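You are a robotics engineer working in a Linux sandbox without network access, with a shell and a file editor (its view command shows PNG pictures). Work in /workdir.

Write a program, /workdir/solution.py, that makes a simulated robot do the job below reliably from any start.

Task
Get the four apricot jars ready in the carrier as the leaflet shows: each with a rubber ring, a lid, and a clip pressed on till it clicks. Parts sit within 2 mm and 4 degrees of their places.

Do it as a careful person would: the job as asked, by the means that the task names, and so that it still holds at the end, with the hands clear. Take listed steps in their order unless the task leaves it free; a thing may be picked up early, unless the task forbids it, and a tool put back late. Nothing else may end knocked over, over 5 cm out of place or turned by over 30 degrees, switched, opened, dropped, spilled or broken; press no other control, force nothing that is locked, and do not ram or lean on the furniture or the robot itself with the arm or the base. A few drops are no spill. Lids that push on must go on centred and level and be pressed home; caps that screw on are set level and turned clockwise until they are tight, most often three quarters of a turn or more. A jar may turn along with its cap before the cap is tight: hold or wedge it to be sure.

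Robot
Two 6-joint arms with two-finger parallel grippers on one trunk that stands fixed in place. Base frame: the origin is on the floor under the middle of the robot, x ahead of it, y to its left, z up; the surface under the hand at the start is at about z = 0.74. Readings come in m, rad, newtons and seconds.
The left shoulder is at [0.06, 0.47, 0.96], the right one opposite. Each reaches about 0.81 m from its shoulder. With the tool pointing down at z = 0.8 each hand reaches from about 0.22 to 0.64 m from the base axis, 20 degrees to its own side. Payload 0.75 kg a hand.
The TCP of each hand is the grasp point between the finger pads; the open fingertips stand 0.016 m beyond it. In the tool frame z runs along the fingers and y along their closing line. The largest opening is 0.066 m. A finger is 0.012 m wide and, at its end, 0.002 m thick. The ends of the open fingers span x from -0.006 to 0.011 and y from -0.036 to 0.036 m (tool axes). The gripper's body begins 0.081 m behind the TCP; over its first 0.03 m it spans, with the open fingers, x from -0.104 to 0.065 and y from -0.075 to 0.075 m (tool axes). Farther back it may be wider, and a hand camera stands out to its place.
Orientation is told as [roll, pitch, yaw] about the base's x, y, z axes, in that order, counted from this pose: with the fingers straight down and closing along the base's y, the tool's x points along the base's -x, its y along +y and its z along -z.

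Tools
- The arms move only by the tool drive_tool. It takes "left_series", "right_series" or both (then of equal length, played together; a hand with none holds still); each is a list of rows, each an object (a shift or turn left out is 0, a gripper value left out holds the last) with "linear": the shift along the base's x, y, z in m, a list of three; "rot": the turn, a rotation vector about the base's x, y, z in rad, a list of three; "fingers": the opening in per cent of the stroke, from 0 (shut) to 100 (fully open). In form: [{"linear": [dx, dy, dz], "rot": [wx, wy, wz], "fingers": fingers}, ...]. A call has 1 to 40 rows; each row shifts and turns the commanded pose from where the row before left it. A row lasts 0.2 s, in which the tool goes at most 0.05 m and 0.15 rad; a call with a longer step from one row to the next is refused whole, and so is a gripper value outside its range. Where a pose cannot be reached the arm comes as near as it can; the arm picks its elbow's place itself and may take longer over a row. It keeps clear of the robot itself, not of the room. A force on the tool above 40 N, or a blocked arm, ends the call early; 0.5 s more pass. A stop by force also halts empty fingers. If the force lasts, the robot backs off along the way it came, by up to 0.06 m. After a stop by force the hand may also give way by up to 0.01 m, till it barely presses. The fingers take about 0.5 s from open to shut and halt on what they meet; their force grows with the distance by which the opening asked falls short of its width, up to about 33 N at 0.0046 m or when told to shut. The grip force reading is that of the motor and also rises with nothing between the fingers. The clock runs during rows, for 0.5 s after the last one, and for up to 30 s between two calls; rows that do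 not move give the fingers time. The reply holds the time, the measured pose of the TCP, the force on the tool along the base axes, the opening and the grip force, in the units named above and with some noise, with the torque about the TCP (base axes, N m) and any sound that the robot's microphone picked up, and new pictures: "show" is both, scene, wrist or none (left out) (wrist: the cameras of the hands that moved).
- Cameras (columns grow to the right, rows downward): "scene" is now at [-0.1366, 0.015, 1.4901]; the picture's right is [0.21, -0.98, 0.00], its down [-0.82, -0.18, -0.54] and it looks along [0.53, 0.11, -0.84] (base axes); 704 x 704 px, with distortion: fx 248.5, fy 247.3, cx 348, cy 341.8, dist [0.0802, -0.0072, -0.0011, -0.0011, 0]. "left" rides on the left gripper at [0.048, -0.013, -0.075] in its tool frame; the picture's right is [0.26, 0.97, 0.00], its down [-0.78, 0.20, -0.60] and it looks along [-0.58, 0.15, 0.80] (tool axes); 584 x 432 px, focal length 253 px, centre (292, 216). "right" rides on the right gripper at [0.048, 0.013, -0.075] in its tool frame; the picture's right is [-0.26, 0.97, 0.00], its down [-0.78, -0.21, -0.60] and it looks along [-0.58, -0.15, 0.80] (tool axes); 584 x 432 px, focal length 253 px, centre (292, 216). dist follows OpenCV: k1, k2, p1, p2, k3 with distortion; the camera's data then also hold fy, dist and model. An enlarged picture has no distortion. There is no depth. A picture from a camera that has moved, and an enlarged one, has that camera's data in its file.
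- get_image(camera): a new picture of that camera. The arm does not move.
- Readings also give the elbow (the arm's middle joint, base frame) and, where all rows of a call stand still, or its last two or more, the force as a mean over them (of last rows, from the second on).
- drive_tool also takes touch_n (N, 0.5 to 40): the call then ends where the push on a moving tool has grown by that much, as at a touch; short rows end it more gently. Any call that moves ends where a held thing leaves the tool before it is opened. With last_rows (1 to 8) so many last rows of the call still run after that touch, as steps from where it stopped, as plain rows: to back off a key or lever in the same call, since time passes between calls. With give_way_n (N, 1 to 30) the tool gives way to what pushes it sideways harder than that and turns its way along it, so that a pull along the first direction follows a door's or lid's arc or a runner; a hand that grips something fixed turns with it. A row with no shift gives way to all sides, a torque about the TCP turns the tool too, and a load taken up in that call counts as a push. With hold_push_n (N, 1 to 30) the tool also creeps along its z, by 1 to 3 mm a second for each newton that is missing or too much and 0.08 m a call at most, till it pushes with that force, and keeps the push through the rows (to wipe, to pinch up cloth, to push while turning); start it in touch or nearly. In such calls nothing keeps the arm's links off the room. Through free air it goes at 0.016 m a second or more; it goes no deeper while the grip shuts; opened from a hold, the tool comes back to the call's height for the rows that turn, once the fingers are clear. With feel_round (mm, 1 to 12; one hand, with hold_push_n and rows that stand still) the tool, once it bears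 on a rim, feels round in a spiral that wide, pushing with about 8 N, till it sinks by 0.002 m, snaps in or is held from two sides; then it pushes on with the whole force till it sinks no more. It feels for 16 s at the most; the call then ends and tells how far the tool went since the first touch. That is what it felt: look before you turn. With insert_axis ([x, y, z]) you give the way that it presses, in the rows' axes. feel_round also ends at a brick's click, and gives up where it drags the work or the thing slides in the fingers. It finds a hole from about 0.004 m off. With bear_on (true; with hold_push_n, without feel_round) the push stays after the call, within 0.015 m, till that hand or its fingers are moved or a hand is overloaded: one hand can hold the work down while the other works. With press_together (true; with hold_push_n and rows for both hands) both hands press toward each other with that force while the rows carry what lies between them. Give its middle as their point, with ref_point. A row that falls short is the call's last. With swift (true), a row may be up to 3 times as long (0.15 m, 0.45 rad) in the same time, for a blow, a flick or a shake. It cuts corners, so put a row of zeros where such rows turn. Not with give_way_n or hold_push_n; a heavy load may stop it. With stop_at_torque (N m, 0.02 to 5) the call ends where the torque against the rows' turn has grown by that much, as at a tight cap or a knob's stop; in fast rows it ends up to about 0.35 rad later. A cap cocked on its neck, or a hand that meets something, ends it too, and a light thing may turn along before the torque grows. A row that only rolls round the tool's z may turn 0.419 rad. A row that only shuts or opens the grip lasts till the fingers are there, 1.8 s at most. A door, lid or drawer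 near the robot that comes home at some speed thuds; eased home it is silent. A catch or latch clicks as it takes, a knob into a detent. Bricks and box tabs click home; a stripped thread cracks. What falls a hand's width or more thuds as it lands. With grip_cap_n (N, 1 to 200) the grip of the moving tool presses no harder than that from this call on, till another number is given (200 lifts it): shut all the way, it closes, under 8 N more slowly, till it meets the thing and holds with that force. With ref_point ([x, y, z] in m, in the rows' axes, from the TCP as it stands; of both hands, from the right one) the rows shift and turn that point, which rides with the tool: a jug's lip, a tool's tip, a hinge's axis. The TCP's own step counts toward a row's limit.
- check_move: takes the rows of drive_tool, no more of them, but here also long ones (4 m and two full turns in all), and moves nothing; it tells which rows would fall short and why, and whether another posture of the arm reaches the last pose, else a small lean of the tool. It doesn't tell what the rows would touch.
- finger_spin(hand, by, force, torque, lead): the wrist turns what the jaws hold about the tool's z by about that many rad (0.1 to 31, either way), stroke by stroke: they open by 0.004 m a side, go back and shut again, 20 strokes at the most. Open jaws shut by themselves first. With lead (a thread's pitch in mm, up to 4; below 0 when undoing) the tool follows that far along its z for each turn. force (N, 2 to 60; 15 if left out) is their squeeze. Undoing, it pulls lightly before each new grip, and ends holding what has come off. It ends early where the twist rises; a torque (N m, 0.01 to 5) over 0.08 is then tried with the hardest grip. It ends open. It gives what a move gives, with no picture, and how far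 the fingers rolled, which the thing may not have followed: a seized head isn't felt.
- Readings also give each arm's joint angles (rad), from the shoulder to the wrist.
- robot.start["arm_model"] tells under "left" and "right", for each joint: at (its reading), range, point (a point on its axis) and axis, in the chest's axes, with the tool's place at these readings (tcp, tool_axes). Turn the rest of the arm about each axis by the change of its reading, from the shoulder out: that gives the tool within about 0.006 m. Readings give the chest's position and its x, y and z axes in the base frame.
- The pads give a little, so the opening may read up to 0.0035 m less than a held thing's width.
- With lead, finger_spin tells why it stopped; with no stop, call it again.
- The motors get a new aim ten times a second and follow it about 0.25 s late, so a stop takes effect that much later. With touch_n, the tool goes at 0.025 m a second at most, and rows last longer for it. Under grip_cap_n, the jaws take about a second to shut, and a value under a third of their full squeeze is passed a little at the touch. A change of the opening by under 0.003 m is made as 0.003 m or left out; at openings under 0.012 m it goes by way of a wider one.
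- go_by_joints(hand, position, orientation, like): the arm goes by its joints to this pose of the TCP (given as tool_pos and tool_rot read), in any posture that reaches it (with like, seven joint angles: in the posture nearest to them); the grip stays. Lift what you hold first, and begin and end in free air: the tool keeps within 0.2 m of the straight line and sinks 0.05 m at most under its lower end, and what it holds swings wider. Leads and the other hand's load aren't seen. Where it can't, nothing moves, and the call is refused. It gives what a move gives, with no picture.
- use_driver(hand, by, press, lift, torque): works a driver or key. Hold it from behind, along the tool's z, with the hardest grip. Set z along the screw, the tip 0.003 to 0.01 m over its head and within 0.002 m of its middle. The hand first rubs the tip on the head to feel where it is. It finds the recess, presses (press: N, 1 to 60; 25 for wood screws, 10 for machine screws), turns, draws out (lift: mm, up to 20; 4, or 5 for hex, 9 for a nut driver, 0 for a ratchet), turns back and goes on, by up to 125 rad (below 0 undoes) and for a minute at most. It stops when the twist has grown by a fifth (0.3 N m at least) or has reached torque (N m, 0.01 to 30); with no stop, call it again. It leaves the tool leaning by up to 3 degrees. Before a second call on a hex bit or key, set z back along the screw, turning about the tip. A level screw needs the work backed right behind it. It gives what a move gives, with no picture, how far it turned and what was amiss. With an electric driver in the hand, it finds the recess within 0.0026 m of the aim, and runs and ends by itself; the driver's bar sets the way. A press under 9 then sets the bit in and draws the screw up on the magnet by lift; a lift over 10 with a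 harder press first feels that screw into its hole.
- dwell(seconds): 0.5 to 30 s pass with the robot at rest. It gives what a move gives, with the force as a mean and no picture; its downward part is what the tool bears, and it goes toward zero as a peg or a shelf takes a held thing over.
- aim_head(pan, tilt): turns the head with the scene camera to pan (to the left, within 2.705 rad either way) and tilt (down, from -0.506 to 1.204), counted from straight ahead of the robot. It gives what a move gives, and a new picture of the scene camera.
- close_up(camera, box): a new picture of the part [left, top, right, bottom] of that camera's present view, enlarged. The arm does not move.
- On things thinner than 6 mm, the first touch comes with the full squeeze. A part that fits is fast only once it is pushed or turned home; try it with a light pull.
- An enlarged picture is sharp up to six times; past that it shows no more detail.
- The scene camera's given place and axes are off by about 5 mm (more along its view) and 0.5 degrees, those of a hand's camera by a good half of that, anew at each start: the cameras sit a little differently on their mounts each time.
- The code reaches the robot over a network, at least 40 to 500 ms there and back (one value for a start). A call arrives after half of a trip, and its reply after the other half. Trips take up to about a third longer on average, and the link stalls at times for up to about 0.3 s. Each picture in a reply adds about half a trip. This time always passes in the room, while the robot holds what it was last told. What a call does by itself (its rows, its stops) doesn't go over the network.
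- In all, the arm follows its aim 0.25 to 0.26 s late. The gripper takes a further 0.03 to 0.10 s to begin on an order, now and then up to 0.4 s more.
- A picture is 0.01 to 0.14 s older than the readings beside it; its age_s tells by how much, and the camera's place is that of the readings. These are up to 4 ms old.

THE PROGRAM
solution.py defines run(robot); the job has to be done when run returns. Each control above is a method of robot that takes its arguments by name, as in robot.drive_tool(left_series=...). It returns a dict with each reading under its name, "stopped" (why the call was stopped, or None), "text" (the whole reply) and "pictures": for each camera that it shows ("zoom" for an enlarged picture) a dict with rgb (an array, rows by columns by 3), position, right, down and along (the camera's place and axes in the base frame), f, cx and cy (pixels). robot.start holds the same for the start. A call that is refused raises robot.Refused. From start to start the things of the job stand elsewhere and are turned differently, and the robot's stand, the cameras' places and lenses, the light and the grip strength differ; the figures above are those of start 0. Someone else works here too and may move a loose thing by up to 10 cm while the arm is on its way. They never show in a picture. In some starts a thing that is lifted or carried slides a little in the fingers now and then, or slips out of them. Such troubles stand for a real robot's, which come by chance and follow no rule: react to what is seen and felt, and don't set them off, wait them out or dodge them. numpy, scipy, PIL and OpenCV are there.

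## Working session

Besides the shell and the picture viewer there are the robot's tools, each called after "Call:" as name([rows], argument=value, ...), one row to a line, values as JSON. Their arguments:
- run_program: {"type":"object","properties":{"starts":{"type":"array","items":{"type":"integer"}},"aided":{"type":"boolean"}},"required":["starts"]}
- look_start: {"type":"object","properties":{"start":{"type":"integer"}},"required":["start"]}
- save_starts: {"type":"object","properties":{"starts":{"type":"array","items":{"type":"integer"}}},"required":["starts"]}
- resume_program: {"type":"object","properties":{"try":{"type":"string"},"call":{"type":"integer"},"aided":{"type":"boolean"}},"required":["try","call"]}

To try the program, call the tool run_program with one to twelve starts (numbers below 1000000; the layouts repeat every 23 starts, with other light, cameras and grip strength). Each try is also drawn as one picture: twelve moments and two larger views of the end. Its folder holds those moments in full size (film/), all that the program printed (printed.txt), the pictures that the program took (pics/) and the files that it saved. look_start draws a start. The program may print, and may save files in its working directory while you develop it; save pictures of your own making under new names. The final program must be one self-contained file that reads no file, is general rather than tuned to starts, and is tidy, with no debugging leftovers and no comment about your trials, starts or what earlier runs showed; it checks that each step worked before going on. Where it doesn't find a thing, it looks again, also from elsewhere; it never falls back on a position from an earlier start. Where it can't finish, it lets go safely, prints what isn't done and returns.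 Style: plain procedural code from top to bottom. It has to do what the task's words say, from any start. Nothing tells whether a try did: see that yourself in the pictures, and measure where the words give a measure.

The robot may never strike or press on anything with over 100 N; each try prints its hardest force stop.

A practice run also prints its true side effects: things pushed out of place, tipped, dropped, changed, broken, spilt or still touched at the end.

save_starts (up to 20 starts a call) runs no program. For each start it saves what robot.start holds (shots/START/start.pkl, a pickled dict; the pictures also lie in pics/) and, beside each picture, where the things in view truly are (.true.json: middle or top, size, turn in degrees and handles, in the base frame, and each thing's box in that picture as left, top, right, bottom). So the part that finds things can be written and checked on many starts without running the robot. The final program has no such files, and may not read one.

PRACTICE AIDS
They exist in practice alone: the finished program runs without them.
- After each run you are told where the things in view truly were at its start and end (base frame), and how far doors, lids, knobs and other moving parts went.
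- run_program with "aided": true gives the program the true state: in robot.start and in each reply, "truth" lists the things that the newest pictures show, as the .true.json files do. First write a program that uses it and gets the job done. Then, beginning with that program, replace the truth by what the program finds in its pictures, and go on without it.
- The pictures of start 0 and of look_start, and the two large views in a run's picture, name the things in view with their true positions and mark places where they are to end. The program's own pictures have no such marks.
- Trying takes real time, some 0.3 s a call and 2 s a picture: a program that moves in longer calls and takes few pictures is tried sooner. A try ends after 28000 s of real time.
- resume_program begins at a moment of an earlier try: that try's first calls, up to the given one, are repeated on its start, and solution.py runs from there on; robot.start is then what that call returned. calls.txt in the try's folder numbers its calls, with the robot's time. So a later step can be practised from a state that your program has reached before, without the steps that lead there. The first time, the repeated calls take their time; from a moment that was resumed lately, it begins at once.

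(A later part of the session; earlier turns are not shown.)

```bash
cd /workdir; python3 -c "
import json,glob
for s in range(26):
    th={}
    for c in ['scene','left','right']:
        for t in json.load(open(f'shots/{s}/pics/000_{c}.true.json'))['things']:
            th[(t['name'],tuple(t['centre']))]=t
    print('--- start',s)
    for k in sorted(th): 
        t=th[k]; print('  %-12s'%t['name'],t['centre'],'yaw',t['yaw'],'tilt',t['tilt'], t['size'] if s<3 else '', [a for a in t if a not in ('name','centre','yaw','tilt','size','box','foot_top_z')] or '')
"
```

```text
--- start 0
  apricot jar  [0.521, 0.347, 0.798] yaw -167.0 tilt 0 [0.058, 0.058, 0.098] 
  apricot jar  [0.525, 0.225, 0.798] yaw -90.0 tilt 0 [0.058, 0.058, 0.098] 
  apricot jar  [0.615, 0.225, 0.798] yaw -90.0 tilt 0 [0.058, 0.058, 0.098] 
  apricot jar  [0.622, 0.484, 0.768] yaw -4.0 tilt 90 [0.058, 0.058, 0.098] 
  jar carrier  [0.54, 0.025, 0.764] yaw -90.0 tilt 0 [0.216, 0.216, 0.03] 
  rubber ring  [0.573, -0.215, 0.761] yaw -90.0 tilt 0 [0.055, 0.055, 0.004] 
  rubber ring  [0.573, -0.14, 0.761] yaw -90.0 tilt 0 [0.055, 0.055, 0.004] 
  rubber ring  [0.645, -0.215, 0.761] yaw -90.0 tilt 0 [0.055, 0.055, 0.004] 
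  rubber ring  [0.645, -0.14, 0.761] yaw -90.0 tilt 0 [0.055, 0.055, 0.004] 
  spring clip  [0.42, 0.176, 0.753] yaw -91.0 tilt 123 [0.062, 0.012, 0.03] 
  spring clip  [0.439, 0.385, 0.755] yaw -113.0 tilt 90 [0.062, 0.012, 0.03] 
  spring clip  [0.455, 0.26, 0.767] yaw -90.0 tilt 0 [0.062, 0.012, 0.03] 
  tin lid      [0.497, -0.305, 0.754] yaw -90.0 tilt 0 [0.054, 0.054, 0.011] 
  tin lid      [0.497, -0.225, 0.754] yaw -90.0 tilt 0 [0.054, 0.054, 0.011] 
  tin lid      [0.573, -0.305, 0.754] yaw -90.0 tilt 0 [0.054, 0.054, 0.011] 
  tin lid      [0.694, -0.31, 0.752] yaw 29.0 tilt 15 [0.054, 0.054, 0.011] 
--- start 1
  apricot jar  [0.522, 0.285, 0.798] yaw -136.0 tilt 0 [0.058, 0.058, 0.098] 
  apricot jar  [0.546, 0.191, 0.798] yaw -89.0 tilt 0 [0.058, 0.058, 0.098] 
  apricot jar  [0.653, 0.353, 0.798] yaw -47.0 tilt 0 [0.058, 0.058, 0.098] 
  apricot jar  [0.767, 0.247, 0.768] yaw -98.0 tilt 90 [0.058, 0.058, 0.098] 
  jar carrier  [0.54, -0.025, 0.764] yaw -90.0 tilt 0 [0.216, 0.216, 0.03] 
  rubber ring  [0.573, -0.265, 0.761] yaw -90.0 tilt 0 [0.055, 0.055, 0.004] 
  rubber ring  [0.573, -0.19, 0.761] yaw -90.0 tilt 0 [0.055, 0.055, 0.004] 
  rubber ring  [0.645, -0.265, 0.761] yaw -90.0 tilt 0 [0.055, 0.055, 0.004] 
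  rubber ring  [0.645, -0.19, 0.761] yaw -90.0 tilt 0 [0.055, 0.055, 0.004] 
  spring clip  [0.404, 0.31, 0.746] yaw -84.0 tilt 90 [0.062, 0.012, 0.03] 
  spring clip  [0.455, 0.135, 0.767] yaw -90.0 tilt 0 [0.062, 0.012, 0.03] 
  spring clip  [0.455, 0.285, 0.767] yaw -90.0 tilt 0 [0.062, 0.012, 0.03] 
  tin lid      [0.477, -0.241, 0.754] yaw -12.0 tilt 0 [0.054, 0.054, 0.011] 
  tin lid      [0.478, -0.388, 0.754] yaw 75.0 tilt 0 [0.054, 0.054, 0.011] 
  tin lid      [0.573, -0.355, 0.754] yaw -90.0 tilt 0 [0.054, 0.054, 0.011] 
  tin lid      [0.656, -0.366, 0.754] yaw 5.0 tilt 0 [0.054, 0.054, 0.011] 
--- start 2
  apricot jar  [0.525, 0.365, 0.798] yaw -90.0 tilt 0 [0.058, 0.058, 0.098] 
  apricot jar  [0.605, 0.538, 0.768] yaw 1.0 tilt 90 [0.058, 0.058, 0.098] 
  apricot jar  [0.615, 0.365, 0.798] yaw -90.0 tilt 0 [0.058, 0.058, 0.098] 
  apricot jar  [0.772, 0.344, 0.768] yaw -96.0 tilt 90 [0.058, 0.058, 0.098] 
  jar carrier  [0.54, 0.075, 0.764] yaw -90.0 tilt 0 [0.216, 0.216, 0.03] 
  rubber ring  [0.573, -0.165, 0.761] yaw -90.0 tilt 0 [0.055, 0.055, 0.004] 
  rubber ring  [0.573, -0.09, 0.761] yaw -90.0 tilt 0 [0.055, 0.055, 0.004] 
  rubber ring  [0.645, -0.165, 0.761] yaw -90.0 tilt 0 [0.055, 0.055, 0.004] 
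  rubber ring  [0.645, -0.09, 0.761] yaw -90.0 tilt 0 [0.055, 0.055, 0.004] 
  spring clip  [0.397, 0.385, 0.752] yaw -18.0 tilt 101 [0.062, 0.012, 0.03] 
  spring clip  [0.455, 0.31, 0.767] yaw -90.0 tilt 0 [0.062, 0.012, 0.03] 
  spring clip  [0.599, 0.288, 0.755] yaw 13.0 tilt 90 [0.062, 0.012, 0.03] 
  tin lid      [0.428, -0.168, 0.754] yaw -120.0 tilt 0 [0.054, 0.054, 0.011] 
  tin lid      [0.485, -0.271, 0.754] yaw -109.0 tilt 0 [0.054, 0.054, 0.011] 
  tin lid      [0.57, -0.278, 0.754] yaw -1.0 tilt 0 [0.054, 0.054, 0.011] 
  tin lid      [0.678, -0.259, 0.754] yaw -23.0 tilt 0 [0.054, 0.054, 0.011] 
--- start 3
  apricot jar  [0.513, 0.479, 0.768] yaw 3.0 tilt 90  
  apricot jar  [0.525, 0.225, 0.798] yaw -90.0 tilt 0  
  apricot jar  [0.614, 0.271, 0.798] yaw 31.0 tilt 0  
  apricot jar  [0.644, 0.359, 0.798] yaw 103.0 tilt 0  
  jar carrier  [0.54, 0.025, 0.764] yaw -90.0 tilt 0  
  rubber ring  [0.573, -0.215, 0.761] yaw -90.0 tilt 0  
  rubber ring  [0.573, -0.14, 0.761] yaw -90.0 tilt 0  
  rubber ring  [0.645, -0.215, 0.761] yaw -90.0 tilt 0  
  rubber ring  [0.645, -0.14, 0.761] yaw -90.0 tilt 0  
  spring clip  [0.402, 0.31, 0.751] yaw -23.0 tilt 94  
  spring clip  [0.426, 0.375, 0.755] yaw 25.0 tilt 90  
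  spring clip  [0.455, 0.185, 0.767] yaw -90.0 tilt 0  
  tin lid      [0.416, -0.2, 0.752] yaw 23.0 tilt 15  
  tin lid      [0.497, -0.225, 0.754] yaw -90.0 tilt 0  
  tin lid      [0.555, -0.313, 0.754] yaw 61.0 tilt 0  
  tin lid      [0.698, -0.31, 0.752] yaw 109.0 tilt 13  
--- start 4
  apricot jar  [0.52, 0.301, 0.798] yaw 52.0 tilt 0  
  apricot jar  [0.525, 0.175, 0.798] yaw -90.0 tilt 0  
  apricot jar  [0.615, 0.207, 0.798] yaw -118.0 tilt 0  
  apricot jar  [0.763, 0.301, 0.768] yaw 90.0 tilt 90  
  jar carrier  [0.54, -0.025, 0.764] yaw -90.0 tilt 0  
  rubber ring  [0.573, -0.265, 0.761] yaw -90.0 tilt 0  
  rubber ring  [0.573, -0.19, 0.761] yaw -90.0 tilt 0  
  rubber ring  [0.645, -0.265, 0.761] yaw -90.0 tilt 0  
  rubber ring  [0.645, -0.19, 0.761] yaw -90.0 tilt 0  
  spring clip  [0.354, 0.221, 0.746] yaw -89.0 tilt 90  
  spring clip  [0.431, 0.323, 0.755] yaw 28.0 tilt 90  
  spring clip  [0.455, 0.135, 0.767] yaw -90.0 tilt 0  
  tin lid      [0.409, -0.302, 0.751] yaw 73.0 tilt 12  
  tin lid      [0.497, -0.355, 0.754] yaw -90.0 tilt 0  
  tin lid      [0.497, -0.275, 0.754] yaw -90.0 tilt 0  
  tin lid      [0.614, -0.338, 0.754] yaw 175.0 tilt 0  
--- start 5
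  apricot jar  [0.525, 0.225, 0.798] yaw -90.0 tilt 0  
  apricot jar  [0.559, 0.319, 0.798] yaw 167.0 tilt 0  
  apricot jar  [0.639, 0.486, 0.769] yaw 177.0 tilt 90  
  apricot jar  [0.676, 0.302, 0.798] yaw 141.0 tilt 0  
  jar carrier  [0.54, 0.025, 0.764] yaw -90.0 tilt 0  
  rubber ring  [0.573, -0.215, 0.761] yaw -90.0 tilt 0  
  rubber ring  [0.573, -0.14, 0.761] yaw -90.0 tilt 0  
  rubber ring  [0.645, -0.215, 0.761] yaw -90.0 tilt 0  
  rubber ring  [0.645, -0.14, 0.761] yaw -90.0 tilt 0  
  spring clip  [0.305, 0.216, 0.746] yaw -168.0 tilt 90  
  spring clip  [0.454, 0.234, 0.755] yaw 32.0 tilt 90  
  spring clip  [0.474, 0.346, 0.755] yaw 99.0 tilt 90  
  tin lid      [0.419, -0.207, 0.753] yaw 116.0 tilt 16  
  tin lid      [0.497, -0.305, 0.754] yaw -90.0 tilt 0  
  tin lid      [0.573, -0.305, 0.754] yaw -90.0 tilt 0  
  tin lid      [0.668, -0.293, 0.754] yaw -115.0 tilt 0  
--- start 6
  apricot jar  [0.525, 0.225, 0.798] yaw -90.0 tilt 0  
  apricot jar  [0.553, 0.348, 0.798] yaw -104.0 tilt 0  
  apricot jar  [0.612, 0.236, 0.798] yaw -2.0 tilt 0  
  apricot jar  [0.657, 0.36, 0.798] yaw 112.0 tilt 0  
  jar carrier  [0.54, 0.025, 0.764] yaw -90.0 tilt 0  
  rubber ring  [0.573, -0.215, 0.761] yaw -90.0 tilt 0  
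  rubber ring  [0.573, -0.14, 0.761] yaw -90.0 tilt 0  
  rubber ring  [0.645, -0.215, 0.761] yaw -90.0 tilt 0  
  rubber ring  [0.645, -0.14, 0.761] yaw -90.0 tilt 0  
  spring clip  [0.455, 0.185, 0.767] yaw -90.0 tilt 0  
  spring clip  [0.455, 0.26, 0.767] yaw -90.0 tilt 0  
  spring clip  [0.487, 0.388, 0.755] yaw -72.0 tilt 90  
  tin lid      [0.44, -0.212, 0.754] yaw -81.0 tilt 0  
  tin lid      [0.497, -0.305, 0.754] yaw -90.0 tilt 0  
  tin lid      [0.573, -0.305, 0.754] yaw -90.0 tilt 0  
  tin lid      [0.691, -0.298, 0.753] yaw -84.0 tilt 16  
--- start 7
  apricot jar  [0.523, 0.48, 0.768] yaw 2.0 tilt 90  
  apricot jar  [0.525, 0.225, 0.798] yaw -90.0 tilt 0  
  apricot jar  [0.613, 0.392, 0.798] yaw -176.0 tilt 0  
  apricot jar  [0.615, 0.225, 0.798] yaw -90.0 tilt 0  
  jar carrier  [0.54, 0.025, 0.764] yaw -90.0 tilt 0  
  rubber ring  [0.573, -0.215, 0.761] yaw -90.0 tilt 0  
  rubber ring  [0.573, -0.14, 0.761] yaw -90.0 tilt 0  
  rubber ring  [0.645, -0.215, 0.761] yaw -90.0 tilt 0  
  rubber ring  [0.645, -0.14, 0.761] yaw -90.0 tilt 0  
  spring clip  [0.421, 0.39, 0.753] yaw -66.0 tilt 104  
  spring clip  [0.455, 0.185, 0.767] yaw -90.0 tilt 0  
  spring clip  [0.464, 0.292, 0.755] yaw 173.0 tilt 90  
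  tin lid      [0.415, -0.194, 0.752] yaw -166.0 tilt 15  
  tin lid      [0.497, -0.305, 0.754] yaw -90.0 tilt 0  
  tin lid      [0.573, -0.305, 0.754] yaw -90.0 tilt 0  
  tin lid      [0.645, -0.305, 0.754] yaw -90.0 tilt 0  
--- start 8
  apricot jar  [0.525, 0.225, 0.798] yaw -90.0 tilt 0  
  apricot jar  [0.53, 0.314, 0.798] yaw -62.0 tilt 0  
  apricot jar  [0.64, 0.225, 0.798] yaw 49.0 tilt 0  
  apricot jar  [0.656, 0.477, 0.769] yaw -5.0 tilt 90  
  jar carrier  [0.54, 0.025, 0.764] yaw -90.0 tilt 0  
  rubber ring  [0.573, -0.215, 0.761] yaw -90.0 tilt 0  
  rubber ring  [0.573, -0.14, 0.761] yaw -90.0 tilt 0  
  rubber ring  [0.645, -0.215, 0.761] yaw -90.0 tilt 0  
  rubber ring  [0.645, -0.14, 0.761] yaw -90.0 tilt 0  
  spring clip  [0.395, 0.317, 0.755] yaw -119.0 tilt 180  
  spring clip  [0.407, 0.235, 0.753] yaw 42.0 tilt 90  
  spring clip  [0.552, 0.418, 0.752] yaw 11.0 tilt 74  
  tin lid      [0.473, -0.22, 0.754] yaw -79.0 tilt 0  
  tin lid      [0.497, -0.305, 0.754] yaw -90.0 tilt 0  
  tin lid      [0.573, -0.305, 0.754] yaw -90.0 tilt 0  
  tin lid      [0.645, -0.305, 0.754] yaw -90.0 tilt 0  
--- start 9
  apricot jar  [0.525, 0.325, 0.798] yaw -90.0 tilt 0  
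  apricot jar  [0.532, 0.501, 0.798] yaw 97.0 tilt 0  
  apricot jar  [0.615, 0.325, 0.798] yaw -90.0 tilt 0  
  apricot jar  [0.681, 0.474, 0.798] yaw 107.0 tilt 0  
  jar carrier  [0.54, 0.125, 0.764] yaw -90.0 tilt 0  
  rubber ring  [0.573, -0.115, 0.761] yaw -90.0 tilt 0  
  rubber ring  [0.573, -0.04, 0.761] yaw -90.0 tilt 0  
  rubber ring  [0.645, -0.115, 0.761] yaw -90.0 tilt 0  
  rubber ring  [0.645, -0.04, 0.761] yaw -90.0 tilt 0  
  spring clip  [0.401, 0.498, 0.746] yaw -92.0 tilt 90  
  spring clip  [0.408, 0.321, 0.752] yaw -29.0 tilt 95  
  spring clip  [0.466, 0.399, 0.755] yaw -173.0 tilt 90  
  tin lid      [0.411, -0.141, 0.751] yaw -116.0 tilt 13  
  tin lid      [0.497, -0.205, 0.754] yaw -90.0 tilt 0  
  tin lid      [0.573, -0.205, 0.754] yaw -90.0 tilt 0  
  tin lid      [0.645, -0.205, 0.754] yaw -90.0 tilt 0  
--- start 10
  apricot jar  [0.525, 0.225, 0.798] yaw -90.0 tilt 0  
  apricot jar  [0.525, 0.315, 0.798] yaw -90.0 tilt 0  
  apricot jar  [0.603, 0.313, 0.798] yaw -164.0 tilt 0  
  apricot jar  [0.763, 0.336, 0.768] yaw -90.0 tilt 90  
  jar carrier  [0.54, 0.025, 0.764] yaw -90.0 tilt 0  
  rubber ring  [0.573, -0.215, 0.761] yaw -90.0 tilt 0  
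  rubber ring  [0.573, -0.14, 0.761] yaw -90.0 tilt 0  
  rubber ring  [0.645, -0.215, 0.761] yaw -90.0 tilt 0  
  rubber ring  [0.645, -0.14, 0.761] yaw -90.0 tilt 0  
  spring clip  [0.398, 0.359, 0.746] yaw -89.0 tilt 90  
  spring clip  [0.455, 0.185, 0.767] yaw -90.0 tilt 0  
  spring clip  [0.485, 0.397, 0.755] yaw 167.0 tilt 90  
  tin lid      [0.415, -0.212, 0.752] yaw -11.0 tilt 15  
  tin lid      [0.497, -0.305, 0.754] yaw -90.0 tilt 0  
  tin lid      [0.608, -0.309, 0.754] yaw 70.0 tilt 0  
  tin lid      [0.687, -0.291, 0.754] yaw 3.0 tilt 19  
--- start 11
  apricot jar  [0.525, 0.315, 0.798] yaw -90.0 tilt 0  
  apricot jar  [0.57, 0.491, 0.768] yaw -3.0 tilt 90  
  apricot jar  [0.654, 0.401, 0.798] yaw -85.0 tilt 0  
  apricot jar  [0.771, 0.311, 0.768] yaw -88.0 tilt 90  
  jar carrier  [0.54, 0.025, 0.764] yaw -90.0 tilt 0  
  rubber ring  [0.573, -0.215, 0.761] yaw -90.0 tilt 0  
  rubber ring  [0.573, -0.14, 0.761] yaw -90.0 tilt 0  
  rubber ring  [0.645, -0.215, 0.761] yaw -90.0 tilt 0  
  rubber ring  [0.645, -0.14, 0.761] yaw -90.0 tilt 0  
  spring clip  [0.417, 0.393, 0.753] yaw -14.0 tilt 93  
  spring clip  [0.455, 0.335, 0.767] yaw -90.0 tilt 0  
  spring clip  [0.523, 0.237, 0.755] yaw 111.0 tilt 90  
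  tin lid      [0.416, -0.21, 0.752] yaw -115.0 tilt 15  
  tin lid      [0.497, -0.305, 0.754] yaw -90.0 tilt 0  
  tin lid      [0.573, -0.305, 0.754] yaw -90.0 tilt 0  
  tin lid      [0.645, -0.305, 0.754] yaw -90.0 tilt 0  
--- start 12
  apricot jar  [0.525, 0.275, 0.798] yaw -90.0 tilt 0  
  apricot jar  [0.525, 0.365, 0.798] yaw -90.0 tilt 0  
  apricot jar  [0.62, 0.431, 0.798] yaw -123.0 tilt 0  
  apricot jar  [0.666, 0.343, 0.798] yaw 99.0 tilt 0  
  jar carrier  [0.54, 0.075, 0.764] yaw -90.0 tilt 0  
  rubber ring  [0.573, -0.165, 0.761] yaw -90.0 tilt 0  
  rubber ring  [0.573, -0.09, 0.761] yaw -90.0 tilt 0  
  rubber ring  [0.645, -0.165, 0.761] yaw -90.0 tilt 0  
  rubber ring  [0.645, -0.09, 0.761] yaw -90.0 tilt 0  
  spring clip  [0.4, 0.342, 0.751] yaw -67.0 tilt 109  
  spring clip  [0.492, 0.441, 0.755] yaw 35.0 tilt 90  
  spring clip  [0.553, 0.459, 0.754] yaw -86.0 tilt 89  
  tin lid      [0.497, -0.255, 0.754] yaw -90.0 tilt 0  
  tin lid      [0.497, -0.175, 0.754] yaw -90.0 tilt 0  
  tin lid      [0.573, -0.255, 0.754] yaw -90.0 tilt 0  
  tin lid      [0.645, -0.255, 0.754] yaw -90.0 tilt 0  
--- start 13
  apricot jar  [0.525, 0.315, 0.798] yaw -90.0 tilt 0  
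  apricot jar  [0.566, 0.39, 0.798] yaw 99.0 tilt 0  
  apricot jar  [0.6, 0.227, 0.798] yaw 9.0 tilt 0  
  apricot jar  [0.769, 0.279, 0.769] yaw -83.0 tilt 90  
  jar carrier  [0.54, 0.025, 0.764] yaw -90.0 tilt 0  
  rubber ring  [0.573, -0.215, 0.761] yaw -90.0 tilt 0  
  rubber ring  [0.573, -0.14, 0.761] yaw -90.0 tilt 0  
  rubber ring  [0.645, -0.215, 0.761] yaw -90.0 tilt 0  
  rubber ring  [0.645, -0.14, 0.761] yaw -90.0 tilt 0  
  spring clip  [0.404, 0.348, 0.746] yaw -98.0 tilt 90  
  spring clip  [0.455, 0.185, 0.767] yaw -90.0 tilt 0  
  spring clip  [0.475, 0.372, 0.755] yaw -19.0 tilt 90  
  tin lid      [0.463, -0.199, 0.754] yaw -83.0 tilt 0  
  tin lid      [0.474, -0.312, 0.754] yaw 129.0 tilt 0  
  tin lid      [0.573, -0.305, 0.754] yaw -90.0 tilt 0  
  tin lid      [0.667, -0.32, 0.754] yaw -62.0 tilt 0  
--- start 14
  apricot jar  [0.525, 0.175, 0.798] yaw -90.0 tilt 0  
  apricot jar  [0.525, 0.265, 0.798] yaw -90.0 tilt 0  
  apricot jar  [0.607, 0.248, 0.798] yaw 149.0 tilt 0  
  apricot jar  [0.614, 0.344, 0.798] yaw -61.0 tilt 0  
  jar carrier  [0.54, -0.025, 0.764] yaw -90.0 tilt 0  
  rubber ring  [0.573, -0.265, 0.761] yaw -90.0 tilt 0  
  rubber ring  [0.573, -0.19, 0.761] yaw -90.0 tilt 0  
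  rubber ring  [0.645, -0.265, 0.761] yaw -90.0 tilt 0  
  rubber ring  [0.645, -0.19, 0.761] yaw -90.0 tilt 0  
  spring clip  [0.414, 0.301, 0.752] yaw -87.0 tilt 114  
  spring clip  [0.455, 0.135, 0.767] yaw -90.0 tilt 0  
  spring clip  [0.483, 0.338, 0.755] yaw -147.0 tilt 90  
  tin lid      [0.416, -0.299, 0.752] yaw -82.0 tilt 15  
  tin lid      [0.497, -0.275, 0.754] yaw -90.0 tilt 0  
  tin lid      [0.545, -0.362, 0.754] yaw 106.0 tilt 0  
  tin lid      [0.645, -0.355, 0.754] yaw -90.0 tilt 0  
--- start 15
  apricot jar  [0.525, 0.175, 0.798] yaw -90.0 tilt 0  
  apricot jar  [0.572, 0.346, 0.798] yaw 166.0 tilt 0  
  apricot jar  [0.615, 0.175, 0.798] yaw -90.0 tilt 0  
  apricot jar  [0.629, 0.256, 0.798] yaw 174.0 tilt 0  
  jar carrier  [0.54, -0.025, 0.764] yaw -90.0 tilt 0  
  rubber ring  [0.573, -0.265, 0.761] yaw -90.0 tilt 0  
  rubber ring  [0.573, -0.19, 0.761] yaw -90.0 tilt 0  
  rubber ring  [0.645, -0.265, 0.761] yaw -90.0 tilt 0  
  rubber ring  [0.645, -0.19, 0.761] yaw -90.0 tilt 0  
  spring clip  [0.312, 0.12, 0.746] yaw -122.0 tilt 90  
  spring clip  [0.421, 0.36, 0.754] yaw 129.0 tilt 100  
  spring clip  [0.54, 0.228, 0.755] yaw -172.0 tilt 90  
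  tin lid      [0.443, -0.259, 0.754] yaw 89.0 tilt 0  
  tin lid      [0.497, -0.355, 0.754] yaw -90.0 tilt 0  
  tin lid      [0.573, -0.355, 0.754] yaw -90.0 tilt 0  
  tin lid      [0.645, -0.355, 0.754] yaw -90.0 tilt 0  
--- start 16
  apricot jar  [0.519, 0.44, 0.769] yaw -7.0 tilt 90  
  apricot jar  [0.524, 0.278, 0.798] yaw -86.0 tilt 0  
  apricot jar  [0.525, 0.175, 0.798] yaw -90.0 tilt 0  
  apricot jar  [0.664, 0.269, 0.798] yaw -54.0 tilt 0  
  jar carrier  [0.54, -0.025, 0.764] yaw -90.0 tilt 0  
  rubber ring  [0.573, -0.265, 0.761] yaw -90.0 tilt 0  
  rubber ring  [0.573, -0.19, 0.761] yaw -90.0 tilt 0  
  rubber ring  [0.645, -0.265, 0.761] yaw -90.0 tilt 0  
  rubber ring  [0.645, -0.19, 0.761] yaw -90.0 tilt 0  
  spring clip  [0.376, 0.279, 0.746] yaw -83.0 tilt 90  
  spring clip  [0.433, 0.274, 0.755] yaw -60.0 tilt 90  
  spring clip  [0.457, 0.16, 0.755] yaw 140.0 tilt 90  
  tin lid      [0.497, -0.355, 0.754] yaw -90.0 tilt 0  
  tin lid      [0.497, -0.275, 0.754] yaw -90.0 tilt 0  
  tin lid      [0.573, -0.355, 0.754] yaw -90.0 tilt 0  
  tin lid      [0.645, -0.355, 0.754] yaw -90.0 tilt 0  
--- start 17
  apricot jar  [0.506, 0.487, 0.768] yaw 177.0 tilt 90  
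  apricot jar  [0.582, 0.234, 0.798] yaw 172.0 tilt 0  
  apricot jar  [0.613, 0.315, 0.798] yaw 99.0 tilt 0  
  apricot jar  [0.771, 0.341, 0.768] yaw -85.0 tilt 90  
  jar carrier  [0.54, 0.025, 0.764] yaw -90.0 tilt 0  
  rubber ring  [0.573, -0.215, 0.761] yaw -90.0 tilt 0  
  rubber ring  [0.573, -0.14, 0.761] yaw -90.0 tilt 0  
  rubber ring  [0.645, -0.215, 0.761] yaw -90.0 tilt 0  
  rubber ring  [0.645, -0.14, 0.761] yaw -90.0 tilt 0  
  spring clip  [0.401, 0.314, 0.755] yaw -101.0 tilt 180  
  spring clip  [0.41, 0.399, 0.752] yaw 70.0 tilt 78  
  spring clip  [0.496, 0.226, 0.755] yaw -165.0 tilt 90  
  tin lid      [0.411, -0.24, 0.751] yaw 34.0 tilt 13  
  tin lid      [0.497, -0.305, 0.754] yaw -90.0 tilt 0  
  tin lid      [0.59, -0.312, 0.754] yaw -48.0 tilt 0  
  tin lid      [0.697, -0.29, 0.752] yaw 74.0 tilt 14  
--- start 18
  apricot jar  [0.532, 0.207, 0.798] yaw -85.0 tilt 0  
  apricot jar  [0.595, 0.344, 0.798] yaw -165.0 tilt 0  
  apricot jar  [0.615, 0.265, 0.798] yaw -90.0 tilt 0  
  apricot jar  [0.62, 0.184, 0.798] yaw -7.0 tilt 0  
  jar carrier  [0.54, -0.025, 0.764] yaw -90.0 tilt 0  
  rubber ring  [0.573, -0.265, 0.761] yaw -90.0 tilt 0  
  rubber ring  [0.573, -0.19, 0.761] yaw -90.0 tilt 0  
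  rubber ring  [0.645, -0.265, 0.761] yaw -90.0 tilt 0  
  rubber ring  [0.645, -0.19, 0.761] yaw -90.0 tilt 0  
  spring clip  [0.414, 0.334, 0.753] yaw 45.0 tilt 82  
  spring clip  [0.455, 0.135, 0.767] yaw -90.0 tilt 0  
  spring clip  [0.471, 0.218, 0.755] yaw 93.0 tilt 90  
  tin lid      [0.474, -0.284, 0.754] yaw -103.0 tilt 0  
  tin lid      [0.497, -0.355, 0.754] yaw -90.0 tilt 0  
  tin lid      [0.573, -0.355, 0.754] yaw -90.0 tilt 0  
  tin lid      [0.652, -0.371, 0.754] yaw 166.0 tilt 0  
--- start 19
  apricot jar  [0.512, 0.331, 0.798] yaw 155.0 tilt 0  
  apricot jar  [0.599, 0.586, 0.769] yaw 173.0 tilt 90  
  apricot jar  [0.615, 0.325, 0.798] yaw -90.0 tilt 0  
  apricot jar  [0.766, 0.42, 0.768] yaw 83.0 tilt 90  
  jar carrier  [0.54, 0.125, 0.764] yaw -90.0 tilt 0  
  rubber ring  [0.573, -0.115, 0.761] yaw -90.0 tilt 0  
  rubber ring  [0.573, -0.04, 0.761] yaw -90.0 tilt 0  
  rubber ring  [0.645, -0.115, 0.761] yaw -90.0 tilt 0  
  rubber ring  [0.645, -0.04, 0.761] yaw -90.0 tilt 0  
  spring clip  [0.407, 0.377, 0.76] yaw 17.0 tilt 166  
  spring clip  [0.415, 0.475, 0.753] yaw -157.0 tilt 95  
  spring clip  [0.426, 0.32, 0.755] yaw 74.0 tilt 90  
  tin lid      [0.412, -0.095, 0.752] yaw 27.0 tilt 13  
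  tin lid      [0.472, -0.268, 0.752] yaw -83.0 tilt 13  
  tin lid      [0.573, -0.205, 0.754] yaw -90.0 tilt 0  
  tin lid      [0.648, -0.195, 0.754] yaw 158.0 tilt 0  
--- start 20
  apricot jar  [0.514, 0.295, 0.798] yaw -7.0 tilt 0  
  apricot jar  [0.525, 0.125, 0.798] yaw -90.0 tilt 0  
  apricot jar  [0.604, 0.269, 0.798] yaw -133.0 tilt 0  
  apricot jar  [0.615, 0.125, 0.798] yaw -90.0 tilt 0  
  jar carrier  [0.54, -0.075, 0.764] yaw -90.0 tilt 0  
  rubber ring  [0.573, -0.315, 0.761] yaw -90.0 tilt 0  
  rubber ring  [0.573, -0.24, 0.761] yaw -90.0 tilt 0  
  rubber ring  [0.645, -0.315, 0.761] yaw -90.0 tilt 0  
  rubber ring  [0.645, -0.24, 0.761] yaw -90.0 tilt 0  
  spring clip  [0.399, 0.221, 0.746] yaw -89.0 tilt 90  
  spring clip  [0.45, 0.066, 0.755] yaw -54.0 tilt 90  
  spring clip  [0.491, 0.212, 0.755] yaw 42.0 tilt 90  
  tin lid      [0.429, -0.292, 0.754] yaw -176.0 tilt 0  
  tin lid      [0.497, -0.405, 0.754] yaw -90.0 tilt 0  
  tin lid      [0.61, -0.388, 0.754] yaw -173.0 tilt 0  
  tin lid      [0.693, -0.405, 0.752] yaw -96.0 tilt 15  
--- start 21
  apricot jar  [0.504, 0.378, 0.769] yaw 5.0 tilt 90  
  apricot jar  [0.509, 0.13, 0.798] yaw -107.0 tilt 0  
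  apricot jar  [0.525, 0.215, 0.798] yaw -90.0 tilt 0  
  apricot jar  [0.653, 0.203, 0.798] yaw 168.0 tilt 0  
  jar carrier  [0.54, -0.075, 0.764] yaw -90.0 tilt 0  
  rubber ring  [0.573, -0.315, 0.761] yaw -90.0 tilt 0  
  rubber ring  [0.573, -0.24, 0.761] yaw -90.0 tilt 0  
  rubber ring  [0.645, -0.315, 0.761] yaw -90.0 tilt 0  
  rubber ring  [0.645, -0.24, 0.761] yaw -90.0 tilt 0  
  spring clip  [0.408, 0.202, 0.746] yaw -86.0 tilt 90  
  spring clip  [0.455, 0.235, 0.767] yaw -90.0 tilt 0  
  spring clip  [0.586, 0.184, 0.755] yaw -105.0 tilt 90  
  tin lid      [0.409, -0.343, 0.751] yaw 33.0 tilt 12  
  tin lid      [0.495, -0.352, 0.754] yaw -113.0 tilt 0  
  tin lid      [0.559, -0.431, 0.754] yaw 93.0 tilt 0  
  tin lid      [0.676, -0.402, 0.754] yaw -30.0 tilt 0  
--- start 22
  apricot jar  [0.511, 0.4, 0.798] yaw -83.0 tilt 0  
  apricot jar  [0.585, 0.28, 0.798] yaw -144.0 tilt 0  
  apricot jar  [0.615, 0.365, 0.798] yaw -90.0 tilt 0  
  apricot jar  [0.627, 0.53, 0.769] yaw 6.0 tilt 90  
  jar carrier  [0.54, 0.075, 0.764] yaw -90.0 tilt 0  
  rubber ring  [0.573, -0.165, 0.761] yaw -90.0 tilt 0  
  rubber ring  [0.573, -0.09, 0.761] yaw -90.0 tilt 0  
  rubber ring  [0.645, -0.165, 0.761] yaw -90.0 tilt 0  
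  rubber ring  [0.645, -0.09, 0.761] yaw -90.0 tilt 0  
  spring clip  [0.397, 0.355, 0.746] yaw -113.0 tilt 90  
  spring clip  [0.413, 0.262, 0.752] yaw 107.0 tilt 76  
  spring clip  [0.508, 0.294, 0.755] yaw 71.0 tilt 90  
  tin lid      [0.434, -0.173, 0.754] yaw -165.0 tilt 0  
  tin lid      [0.497, -0.255, 0.754] yaw -90.0 tilt 0  
  tin lid      [0.573, -0.255, 0.754] yaw -90.0 tilt 0  
  tin lid      [0.645, -0.255, 0.754] yaw -90.0 tilt 0  
--- start 23
  apricot jar  [0.521, 0.347, 0.798] yaw -167.0 tilt 0  
  apricot jar  [0.525, 0.225, 0.798] yaw -90.0 tilt 0  
  apricot jar  [0.615, 0.225, 0.798] yaw -90.0 tilt 0  
  apricot jar  [0.622, 0.485, 0.768] yaw -4.0 tilt 90  
  jar carrier  [0.54, 0.025, 0.764] yaw -90.0 tilt 0  
  rubber ring  [0.573, -0.215, 0.761] yaw -90.0 tilt 0  
  rubber ring  [0.573, -0.14, 0.761] yaw -90.0 tilt 0  
  rubber ring  [0.645, -0.215, 0.761] yaw -90.0 tilt 0  
  rubber ring  [0.645, -0.14, 0.761] yaw -90.0 tilt 0  
  spring clip  [0.42, 0.176, 0.753] yaw -91.0 tilt 123  
  spring clip  [0.439, 0.386, 0.755] yaw -113.0 tilt 90  
  spring clip  [0.455, 0.26, 0.767] yaw -90.0 tilt 0  
  tin lid      [0.497, -0.305, 0.754] yaw -90.0 tilt 0  
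  tin lid      [0.497, -0.225, 0.754] yaw -90.0 tilt 0  
  tin lid      [0.573, -0.305, 0.754] yaw -90.0 tilt 0  
  tin lid      [0.694, -0.31, 0.752] yaw 29.0 tilt 15  
--- start 24
  apricot jar  [0.522, 0.285, 0.798] yaw -136.0 tilt 0  
  apricot jar  [0.546, 0.191, 0.798] yaw -89.0 tilt 0  
  apricot jar  [0.653, 0.353, 0.798] yaw -47.0 tilt 0  
  apricot jar  [0.768, 0.247, 0.768] yaw -98.0 tilt 90  
  jar carrier  [0.54, -0.025, 0.764] yaw -90.0 tilt 0  
  rubber ring  [0.573, -0.265, 0.761] yaw -90.0 tilt 0  
  rubber ring  [0.573, -0.19, 0.761] yaw -90.0 tilt 0  
  rubber ring  [0.645, -0.265, 0.761] yaw -90.0 tilt 0  
  rubber ring  [0.645, -0.19, 0.761] yaw -90.0 tilt 0  
  spring clip  [0.405, 0.31, 0.746] yaw -84.0 tilt 90  
  spring clip  [0.455, 0.135, 0.767] yaw -90.0 tilt 0  
  spring clip  [0.455, 0.285, 0.767] yaw -90.0 tilt 0  
  tin lid      [0.477, -0.241, 0.754] yaw -12.0 tilt 0  
  tin lid      [0.478, -0.388, 0.754] yaw 75.0 tilt 0  
  tin lid      [0.573, -0.355, 0.754] yaw -90.0 tilt 0  
  tin lid      [0.656, -0.366, 0.754] yaw 5.0 tilt 0  
--- start 25
  apricot jar  [0.525, 0.365, 0.798] yaw -90.0 tilt 0  
  apricot jar  [0.606, 0.537, 0.768] yaw 1.0 tilt 90  
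  apricot jar  [0.615, 0.365, 0.798] yaw -90.0 tilt 0  
  apricot jar  [0.772, 0.344, 0.768] yaw -96.0 tilt 90  
  jar carrier  [0.54, 0.075, 0.764] yaw -90.0 tilt 0  
  rubber ring  [0.573, -0.165, 0.761] yaw -90.0 tilt 0  
  rubber ring  [0.573, -0.09, 0.761] yaw -90.0 tilt 0  
  rubber ring  [0.645, -0.165, 0.761] yaw -90.0 tilt 0  
  rubber ring  [0.645, -0.09, 0.761] yaw -90.0 tilt 0  
  spring clip  [0.397, 0.385, 0.752] yaw -18.0 tilt 101  
  spring clip  [0.455, 0.31, 0.767] yaw -90.0 tilt 0  
  spring clip  [0.599, 0.288, 0.755] yaw 13.0 tilt 90  
  tin lid      [0.428, -0.168, 0.754] yaw -120.0 tilt 0  
  tin lid      [0.485, -0.271, 0.754] yaw -109.0 tilt 0  
  tin lid      [0.57, -0.278, 0.754] yaw -1.0 tilt 0  
  tin lid      [0.678, -0.259, 0.754] yaw -23.0 tilt 0  
```

```bash
cd /workdir; cat > solution.py <<'EOF'
import numpy as np, pickle
def run(robot):
    print(robot.start.keys())
    print(robot.start.get('truth'))
    print([a for a in dir(robot) if not a.startswith('_')])
    r=robot.drive_tool(left_series=[{"linear":[-0.01,0.04,0.005]}]*10, right_series=[{"linear":[-0.01,-0.03,0.0]}]*10, show="scene")
    print(r['text'])
    r=robot.close_up(camera="scene", box=[340,170,480,310])
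    print(r['text']); print({k:v for k,v in r['pictures']['zoom'].items() if k!='rgb'}, r['pictures']['zoom']['rgb'].shape)
    robot.close_up(camera="scene", box=[345,175,415,245])
    robot.close_up(camera="scene", box=[400,180,470,250])
    robot.close_up(camera="scene", box=[345,225,415,295])
    robot.close_up(camera="scene", box=[400,230,470,300])
    robot.close_up(camera="scene", box=[250,240,360,350])
    robot.close_up(camera="scene", box=[330,250,440,360])
    robot.close_up(camera="scene", box=[400,260,510,370])
EOF
```

```text
(no output)
```

Call:
run_program(starts=[0], aided=true)

```text
start 0: the program ran to its end; ended at 4 s after 9 calls; force stops 0; side effects: none; picture: runs/003_start0/film.png
truly, at the start (base frame, m): jar carrier middle [0.54, 0.025, 0.764], turned -90.0 degrees; apricot jar middle [0.615, 0.225, 0.798], turned -90.0 degrees; rubber ring middle [0.645, -0.14, 0.761], turned -90.0 degrees; tin lid middle [0.694, -0.31, 0.752], turned 29.0 degrees; apricot jar middle [0.622, 0.484, 0.768], turned -4.0 degrees; rubber ring middle [0.645, -0.215, 0.761], turned -90.0 degrees; tin lid middle [0.573, -0.305, 0.754], turned -90.0 degrees; apricot jar middle [0.525, 0.225, 0.798], turned -90.0 degrees; rubber ring middle [0.573, -0.14, 0.761], turned -90.0 degrees; tin lid middle [0.497, -0.305, 0.754], turned -90.0 degrees; apricot jar middle [0.521, 0.347, 0.798], turned -167.0 degrees; rubber ring middle [0.573, -0.215, 0.761], turned -90.0 degrees; tin lid middle [0.497, -0.225, 0.754], turned -90.0 degrees; spring clip middle [0.42, 0.176, 0.753], turned -91.0 degrees; spring clip middle [0.455, 0.26, 0.767], turned -90.0 degrees; spring clip middle [0.439, 0.385, 0.755], turned -113.0 degrees
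truly, at the end (base frame, m): jar carrier middle [0.54, 0.025, 0.764], turned -90.0 degrees; apricot jar middle [0.615, 0.225, 0.798], turned -90.0 degrees; rubber ring middle [0.645, -0.14, 0.761], turned -90.0 degrees; tin lid middle [0.694, -0.31, 0.752], turned 29.0 degrees; apricot jar middle [0.622, 0.484, 0.768], turned -4.0 degrees; rubber ring middle [0.645, -0.215, 0.761], turned -90.0 degrees; tin lid middle [0.573, -0.305, 0.754], turned -90.0 degrees; apricot jar middle [0.525, 0.225, 0.798], turned -90.0 degrees; rubber ring middle [0.573, -0.14, 0.761], turned -90.0 degrees; tin lid middle [0.497, -0.305, 0.754], turned -90.0 degrees; apricot jar middle [0.521, 0.347, 0.798], turned -167.0 degrees; rubber ring middle [0.573, -0.215, 0.761], turned -90.0 degrees; tin lid middle [0.497, -0.225, 0.754], turned -90.0 degrees; spring clip middle [0.42, 0.176, 0.753], turned -91.0 degrees; spring clip middle [0.455, 0.26, 0.767], turned -90.0 degrees; spring clip middle [0.439, 0.385, 0.755], turned -113.0 degrees
49, 0.76]}, {'name': 'apricot jar', 'centre': [0.525, 0.225, 0.798], 'size': [0.058, 0.058, 0.098], 'yaw': -90.0, 'tilt': 0, 'foot_top_z': [0.749, 0.847]}, {'name': 'rubber ring', 'centre': [0.573, -0.14, 0.761], 'size': [0.055, 0.055, 0.004], 'yaw': -90.0, 'tilt': 0, 'foot_top_z': [0.759, 0.763]}, {'name': 'tin lid', 'centre': [0.497, -0.305, 0.754], 'size': [0.054, 0.054, 0.011], 'yaw': -90.0, 'tilt': 0, 'foot_top_z': [0.749, 0.76]}, {'name': 'apricot jar', 'centre': [0.521, 0.347, 0.798], 'size': [0.058, 0.058, 0.098], 'yaw': -167.0, 'tilt': 0, 'foot_top_z': [0.749, 0.847]}, {'name': 'rubber ring', 'centre': [0.573, -0.215, 0.761], 'size': [0.055, 0.055, 0.004], 'yaw': -90.0, 'tilt': 0, 'foot_top_z': [0.759, 0.763]}, {'name': 'tin lid', 'centre':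 [0.497, -0.225, 0.754], 'size': [0.054, 0.054, 0.011], 'yaw': -90.0, 'tilt': 0, 'foot_top_z': [0.749, 0.76]}, {'name': 'spring clip', 'centre': [0.42, 0.176, 0.753], 'size': [0.062, 0.012, 0.03], 'yaw': -91.0, 'tilt': 123, 'foot_top_z': [0.74, 0.766]}, {'name': 'spring clip', 'centre': [0.455, 0.26, 0.767], 'size': [0.062, 0.012, 0.03], 'yaw': -90.0, 'tilt': 0, 'foot_top_z': [0.752, 0.782]}, {'name': 'spring clip', 'centre': [0.439, 0.385, 0.755], 'size': [0.062, 0.012, 0.03], 'yaw': -113.0, 'tilt': 90, 'foot_top_z': [0.749, 0.761]}]
['Refused', 'start']
time_s: 2.6
left_tool_pos: [0.2441, 0.4809, 1.0738]
left_tool_rot: [0.0, 0.005, -0.003]
left_wrist_force: [3.7, 0.4, 2.6]
left_ft_torque: [0.03, -0.11, 0.03]
left_opening: 0.0659
left_finger_force: 0.1
left_joint angles: [-0.058, -0.574, 0.0, 2.047, 0.0, 1.676, -0.061]
left_elbow: [-0.0528, 0.4631, 1.2441]
right_tool_pos: [0.2089, -0.475, 1.0766]
right_tool_rot: [-0.002, -0.004, 0.003]
right_wrist_force: [3.6, -1.0, 1.6]
right_ft_torque: [-0.04, -0.18, 0.02]
right_opening: 0.0659
right_finger_force: 0.1
right_joint angles: [-0.033, -0.702, 0.0, 2.108, -0.002, 1.73, -0.037]
right_elbow: [-0.0879, -0.4649, 1.2278]
left joints allow a turn about the tool's z of: [2.967, -3.142]
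right joints allow a turn about the tool's z of: [2.967, -2.967]
chest position: [-0.0, -0.0001, 0.96]
chest axes: [[1.0, 0.0, 0.0], [0.0, 1.0, 0.0], [0.0, 0.0, 1.0]]
head pan, tilt: [0.211, 0.995]
5.13 times; it has an f, cx and cy of its own
{'position': array([-0.1367,  0.015 ,  1.4901]), 'right': array([ 0.2089, -0.9779,  0.    ]), 'down': array([-0.8202, -0.1752, -0.5445]), 'along': array([ 0.5325,  0.1137, -0.8387]), 'f': 1274.2, 'cx': 40.9, 'cy': 858.9, 'age_s': 0.031} (704, 704, 3)
```

```bash
cd /workdir; ls -R runs; cat runs/003_start0/calls.txt; head -c 1500 runs/003_start0/printed.txt
```

```text
runs:
003_start0

runs/003_start0:
calls.txt
film
film.png
pics
printed.txt
solution.py

runs/003_start0/film:
00_0s.png
01_0s.png
02_0s.png
03_3s.png
04_3s.png
05_3s.png
06_3s.png
07_3s.png
08_3s.png
09_4s.png
10_4s.png
11_4s.png

runs/003_start0/pics:
000_left.json
000_left.png
000_right.json
000_right.png
000_scene.json
000_scene.png
001_scene.json
001_scene.png
002_zoom.json
002_zoom.png
003_zoom.json
003_zoom.png
004_zoom.json
004_zoom.png
005_zoom.json
005_zoom.png
006_zoom.json
006_zoom.png
007_zoom.json
007_zoom.png
008_zoom.json
008_zoom.png
009_zoom.json
009_zoom.png
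1 2.6 s drive_tool
2 2.7 s close_up
3 2.8 s close_up
4 3.0 s close_up
5 3.1 s close_up
6 3.2 s close_up
7 3.3 s close_up
8 3.5 s close_up
9 3.6 s close_up
dict_keys(['stopped', 'text', 'time_s', 'left_tool_pos', 'left_tool_rot', 'left_wrist_force', 'left_ft_torque', 'left_opening', 'left_finger_force', 'left_joint angles', 'left_elbow', 'right_tool_pos', 'right_tool_rot', 'right_wrist_force', 'right_ft_torque', 'right_opening', 'right_finger_force', 'right_joint angles', 'right_elbow', 'chest position', 'chest axes', 'head pan, tilt', 'truth', 'pictures', 'arm_model'])
[{'name': 'jar carrier', 'centre': [0.54, 0.025, 0.764], 'size': [0.216, 0.216, 0.03], 'yaw': -90.0, 'tilt': 0, 'foot_top_z': [0.749, 0.779]}, {'name': 'apricot jar', 'centre': [0.615, 0.225, 0.798], 'size': [0.058, 0.058, 0.098], 'yaw': -90.0, 'tilt': 0, 'foot_top_z': [0.749, 0.847]}, {'name': 'rubber ring', 'centre': [0.645, -0.14, 0.761], 'size': [0.055, 0.055, 0.004], 'yaw': -90.0, 'tilt': 0, 'foot_top_z': [0.759, 0.763]}, {'name': 'tin lid', 'centre': [0.694, -0.31, 0.752], 'size': [0.054, 0.054, 0.011], 'yaw': 29.0, 'tilt': 15, 'foot_top_z': [0.738, 0.767]}, {'name': 'apricot jar', 'centre': [0.622, 0.484, 0.768], 'size': [0.058, 0.058, 0.098], 'yaw': -4.0, 'tilt': 90, 'foot_top_z': [0.734, 0.803]}, {'name': 'rubber ring', 'centre': [0.645, -0.215, 0.761], 'size': [0.055, 0.055, 0.004], 'yaw': -90.0, 'tilt': 0, 'foot_top_z': [0.759, 0.763]}, {'name': 'tin lid', 'centre': [0.573, -0.305, 0.754], 'size': [0.054, 0.054, 0.011], 'yaw': -90.0, 'tilt': 0, 'foot_top_z': [0.749, 0.76]}, {'name': 'apricot jar', 'centre': [0.525, 0.225, 0.798], 'size': [0.058, 0.058,
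```

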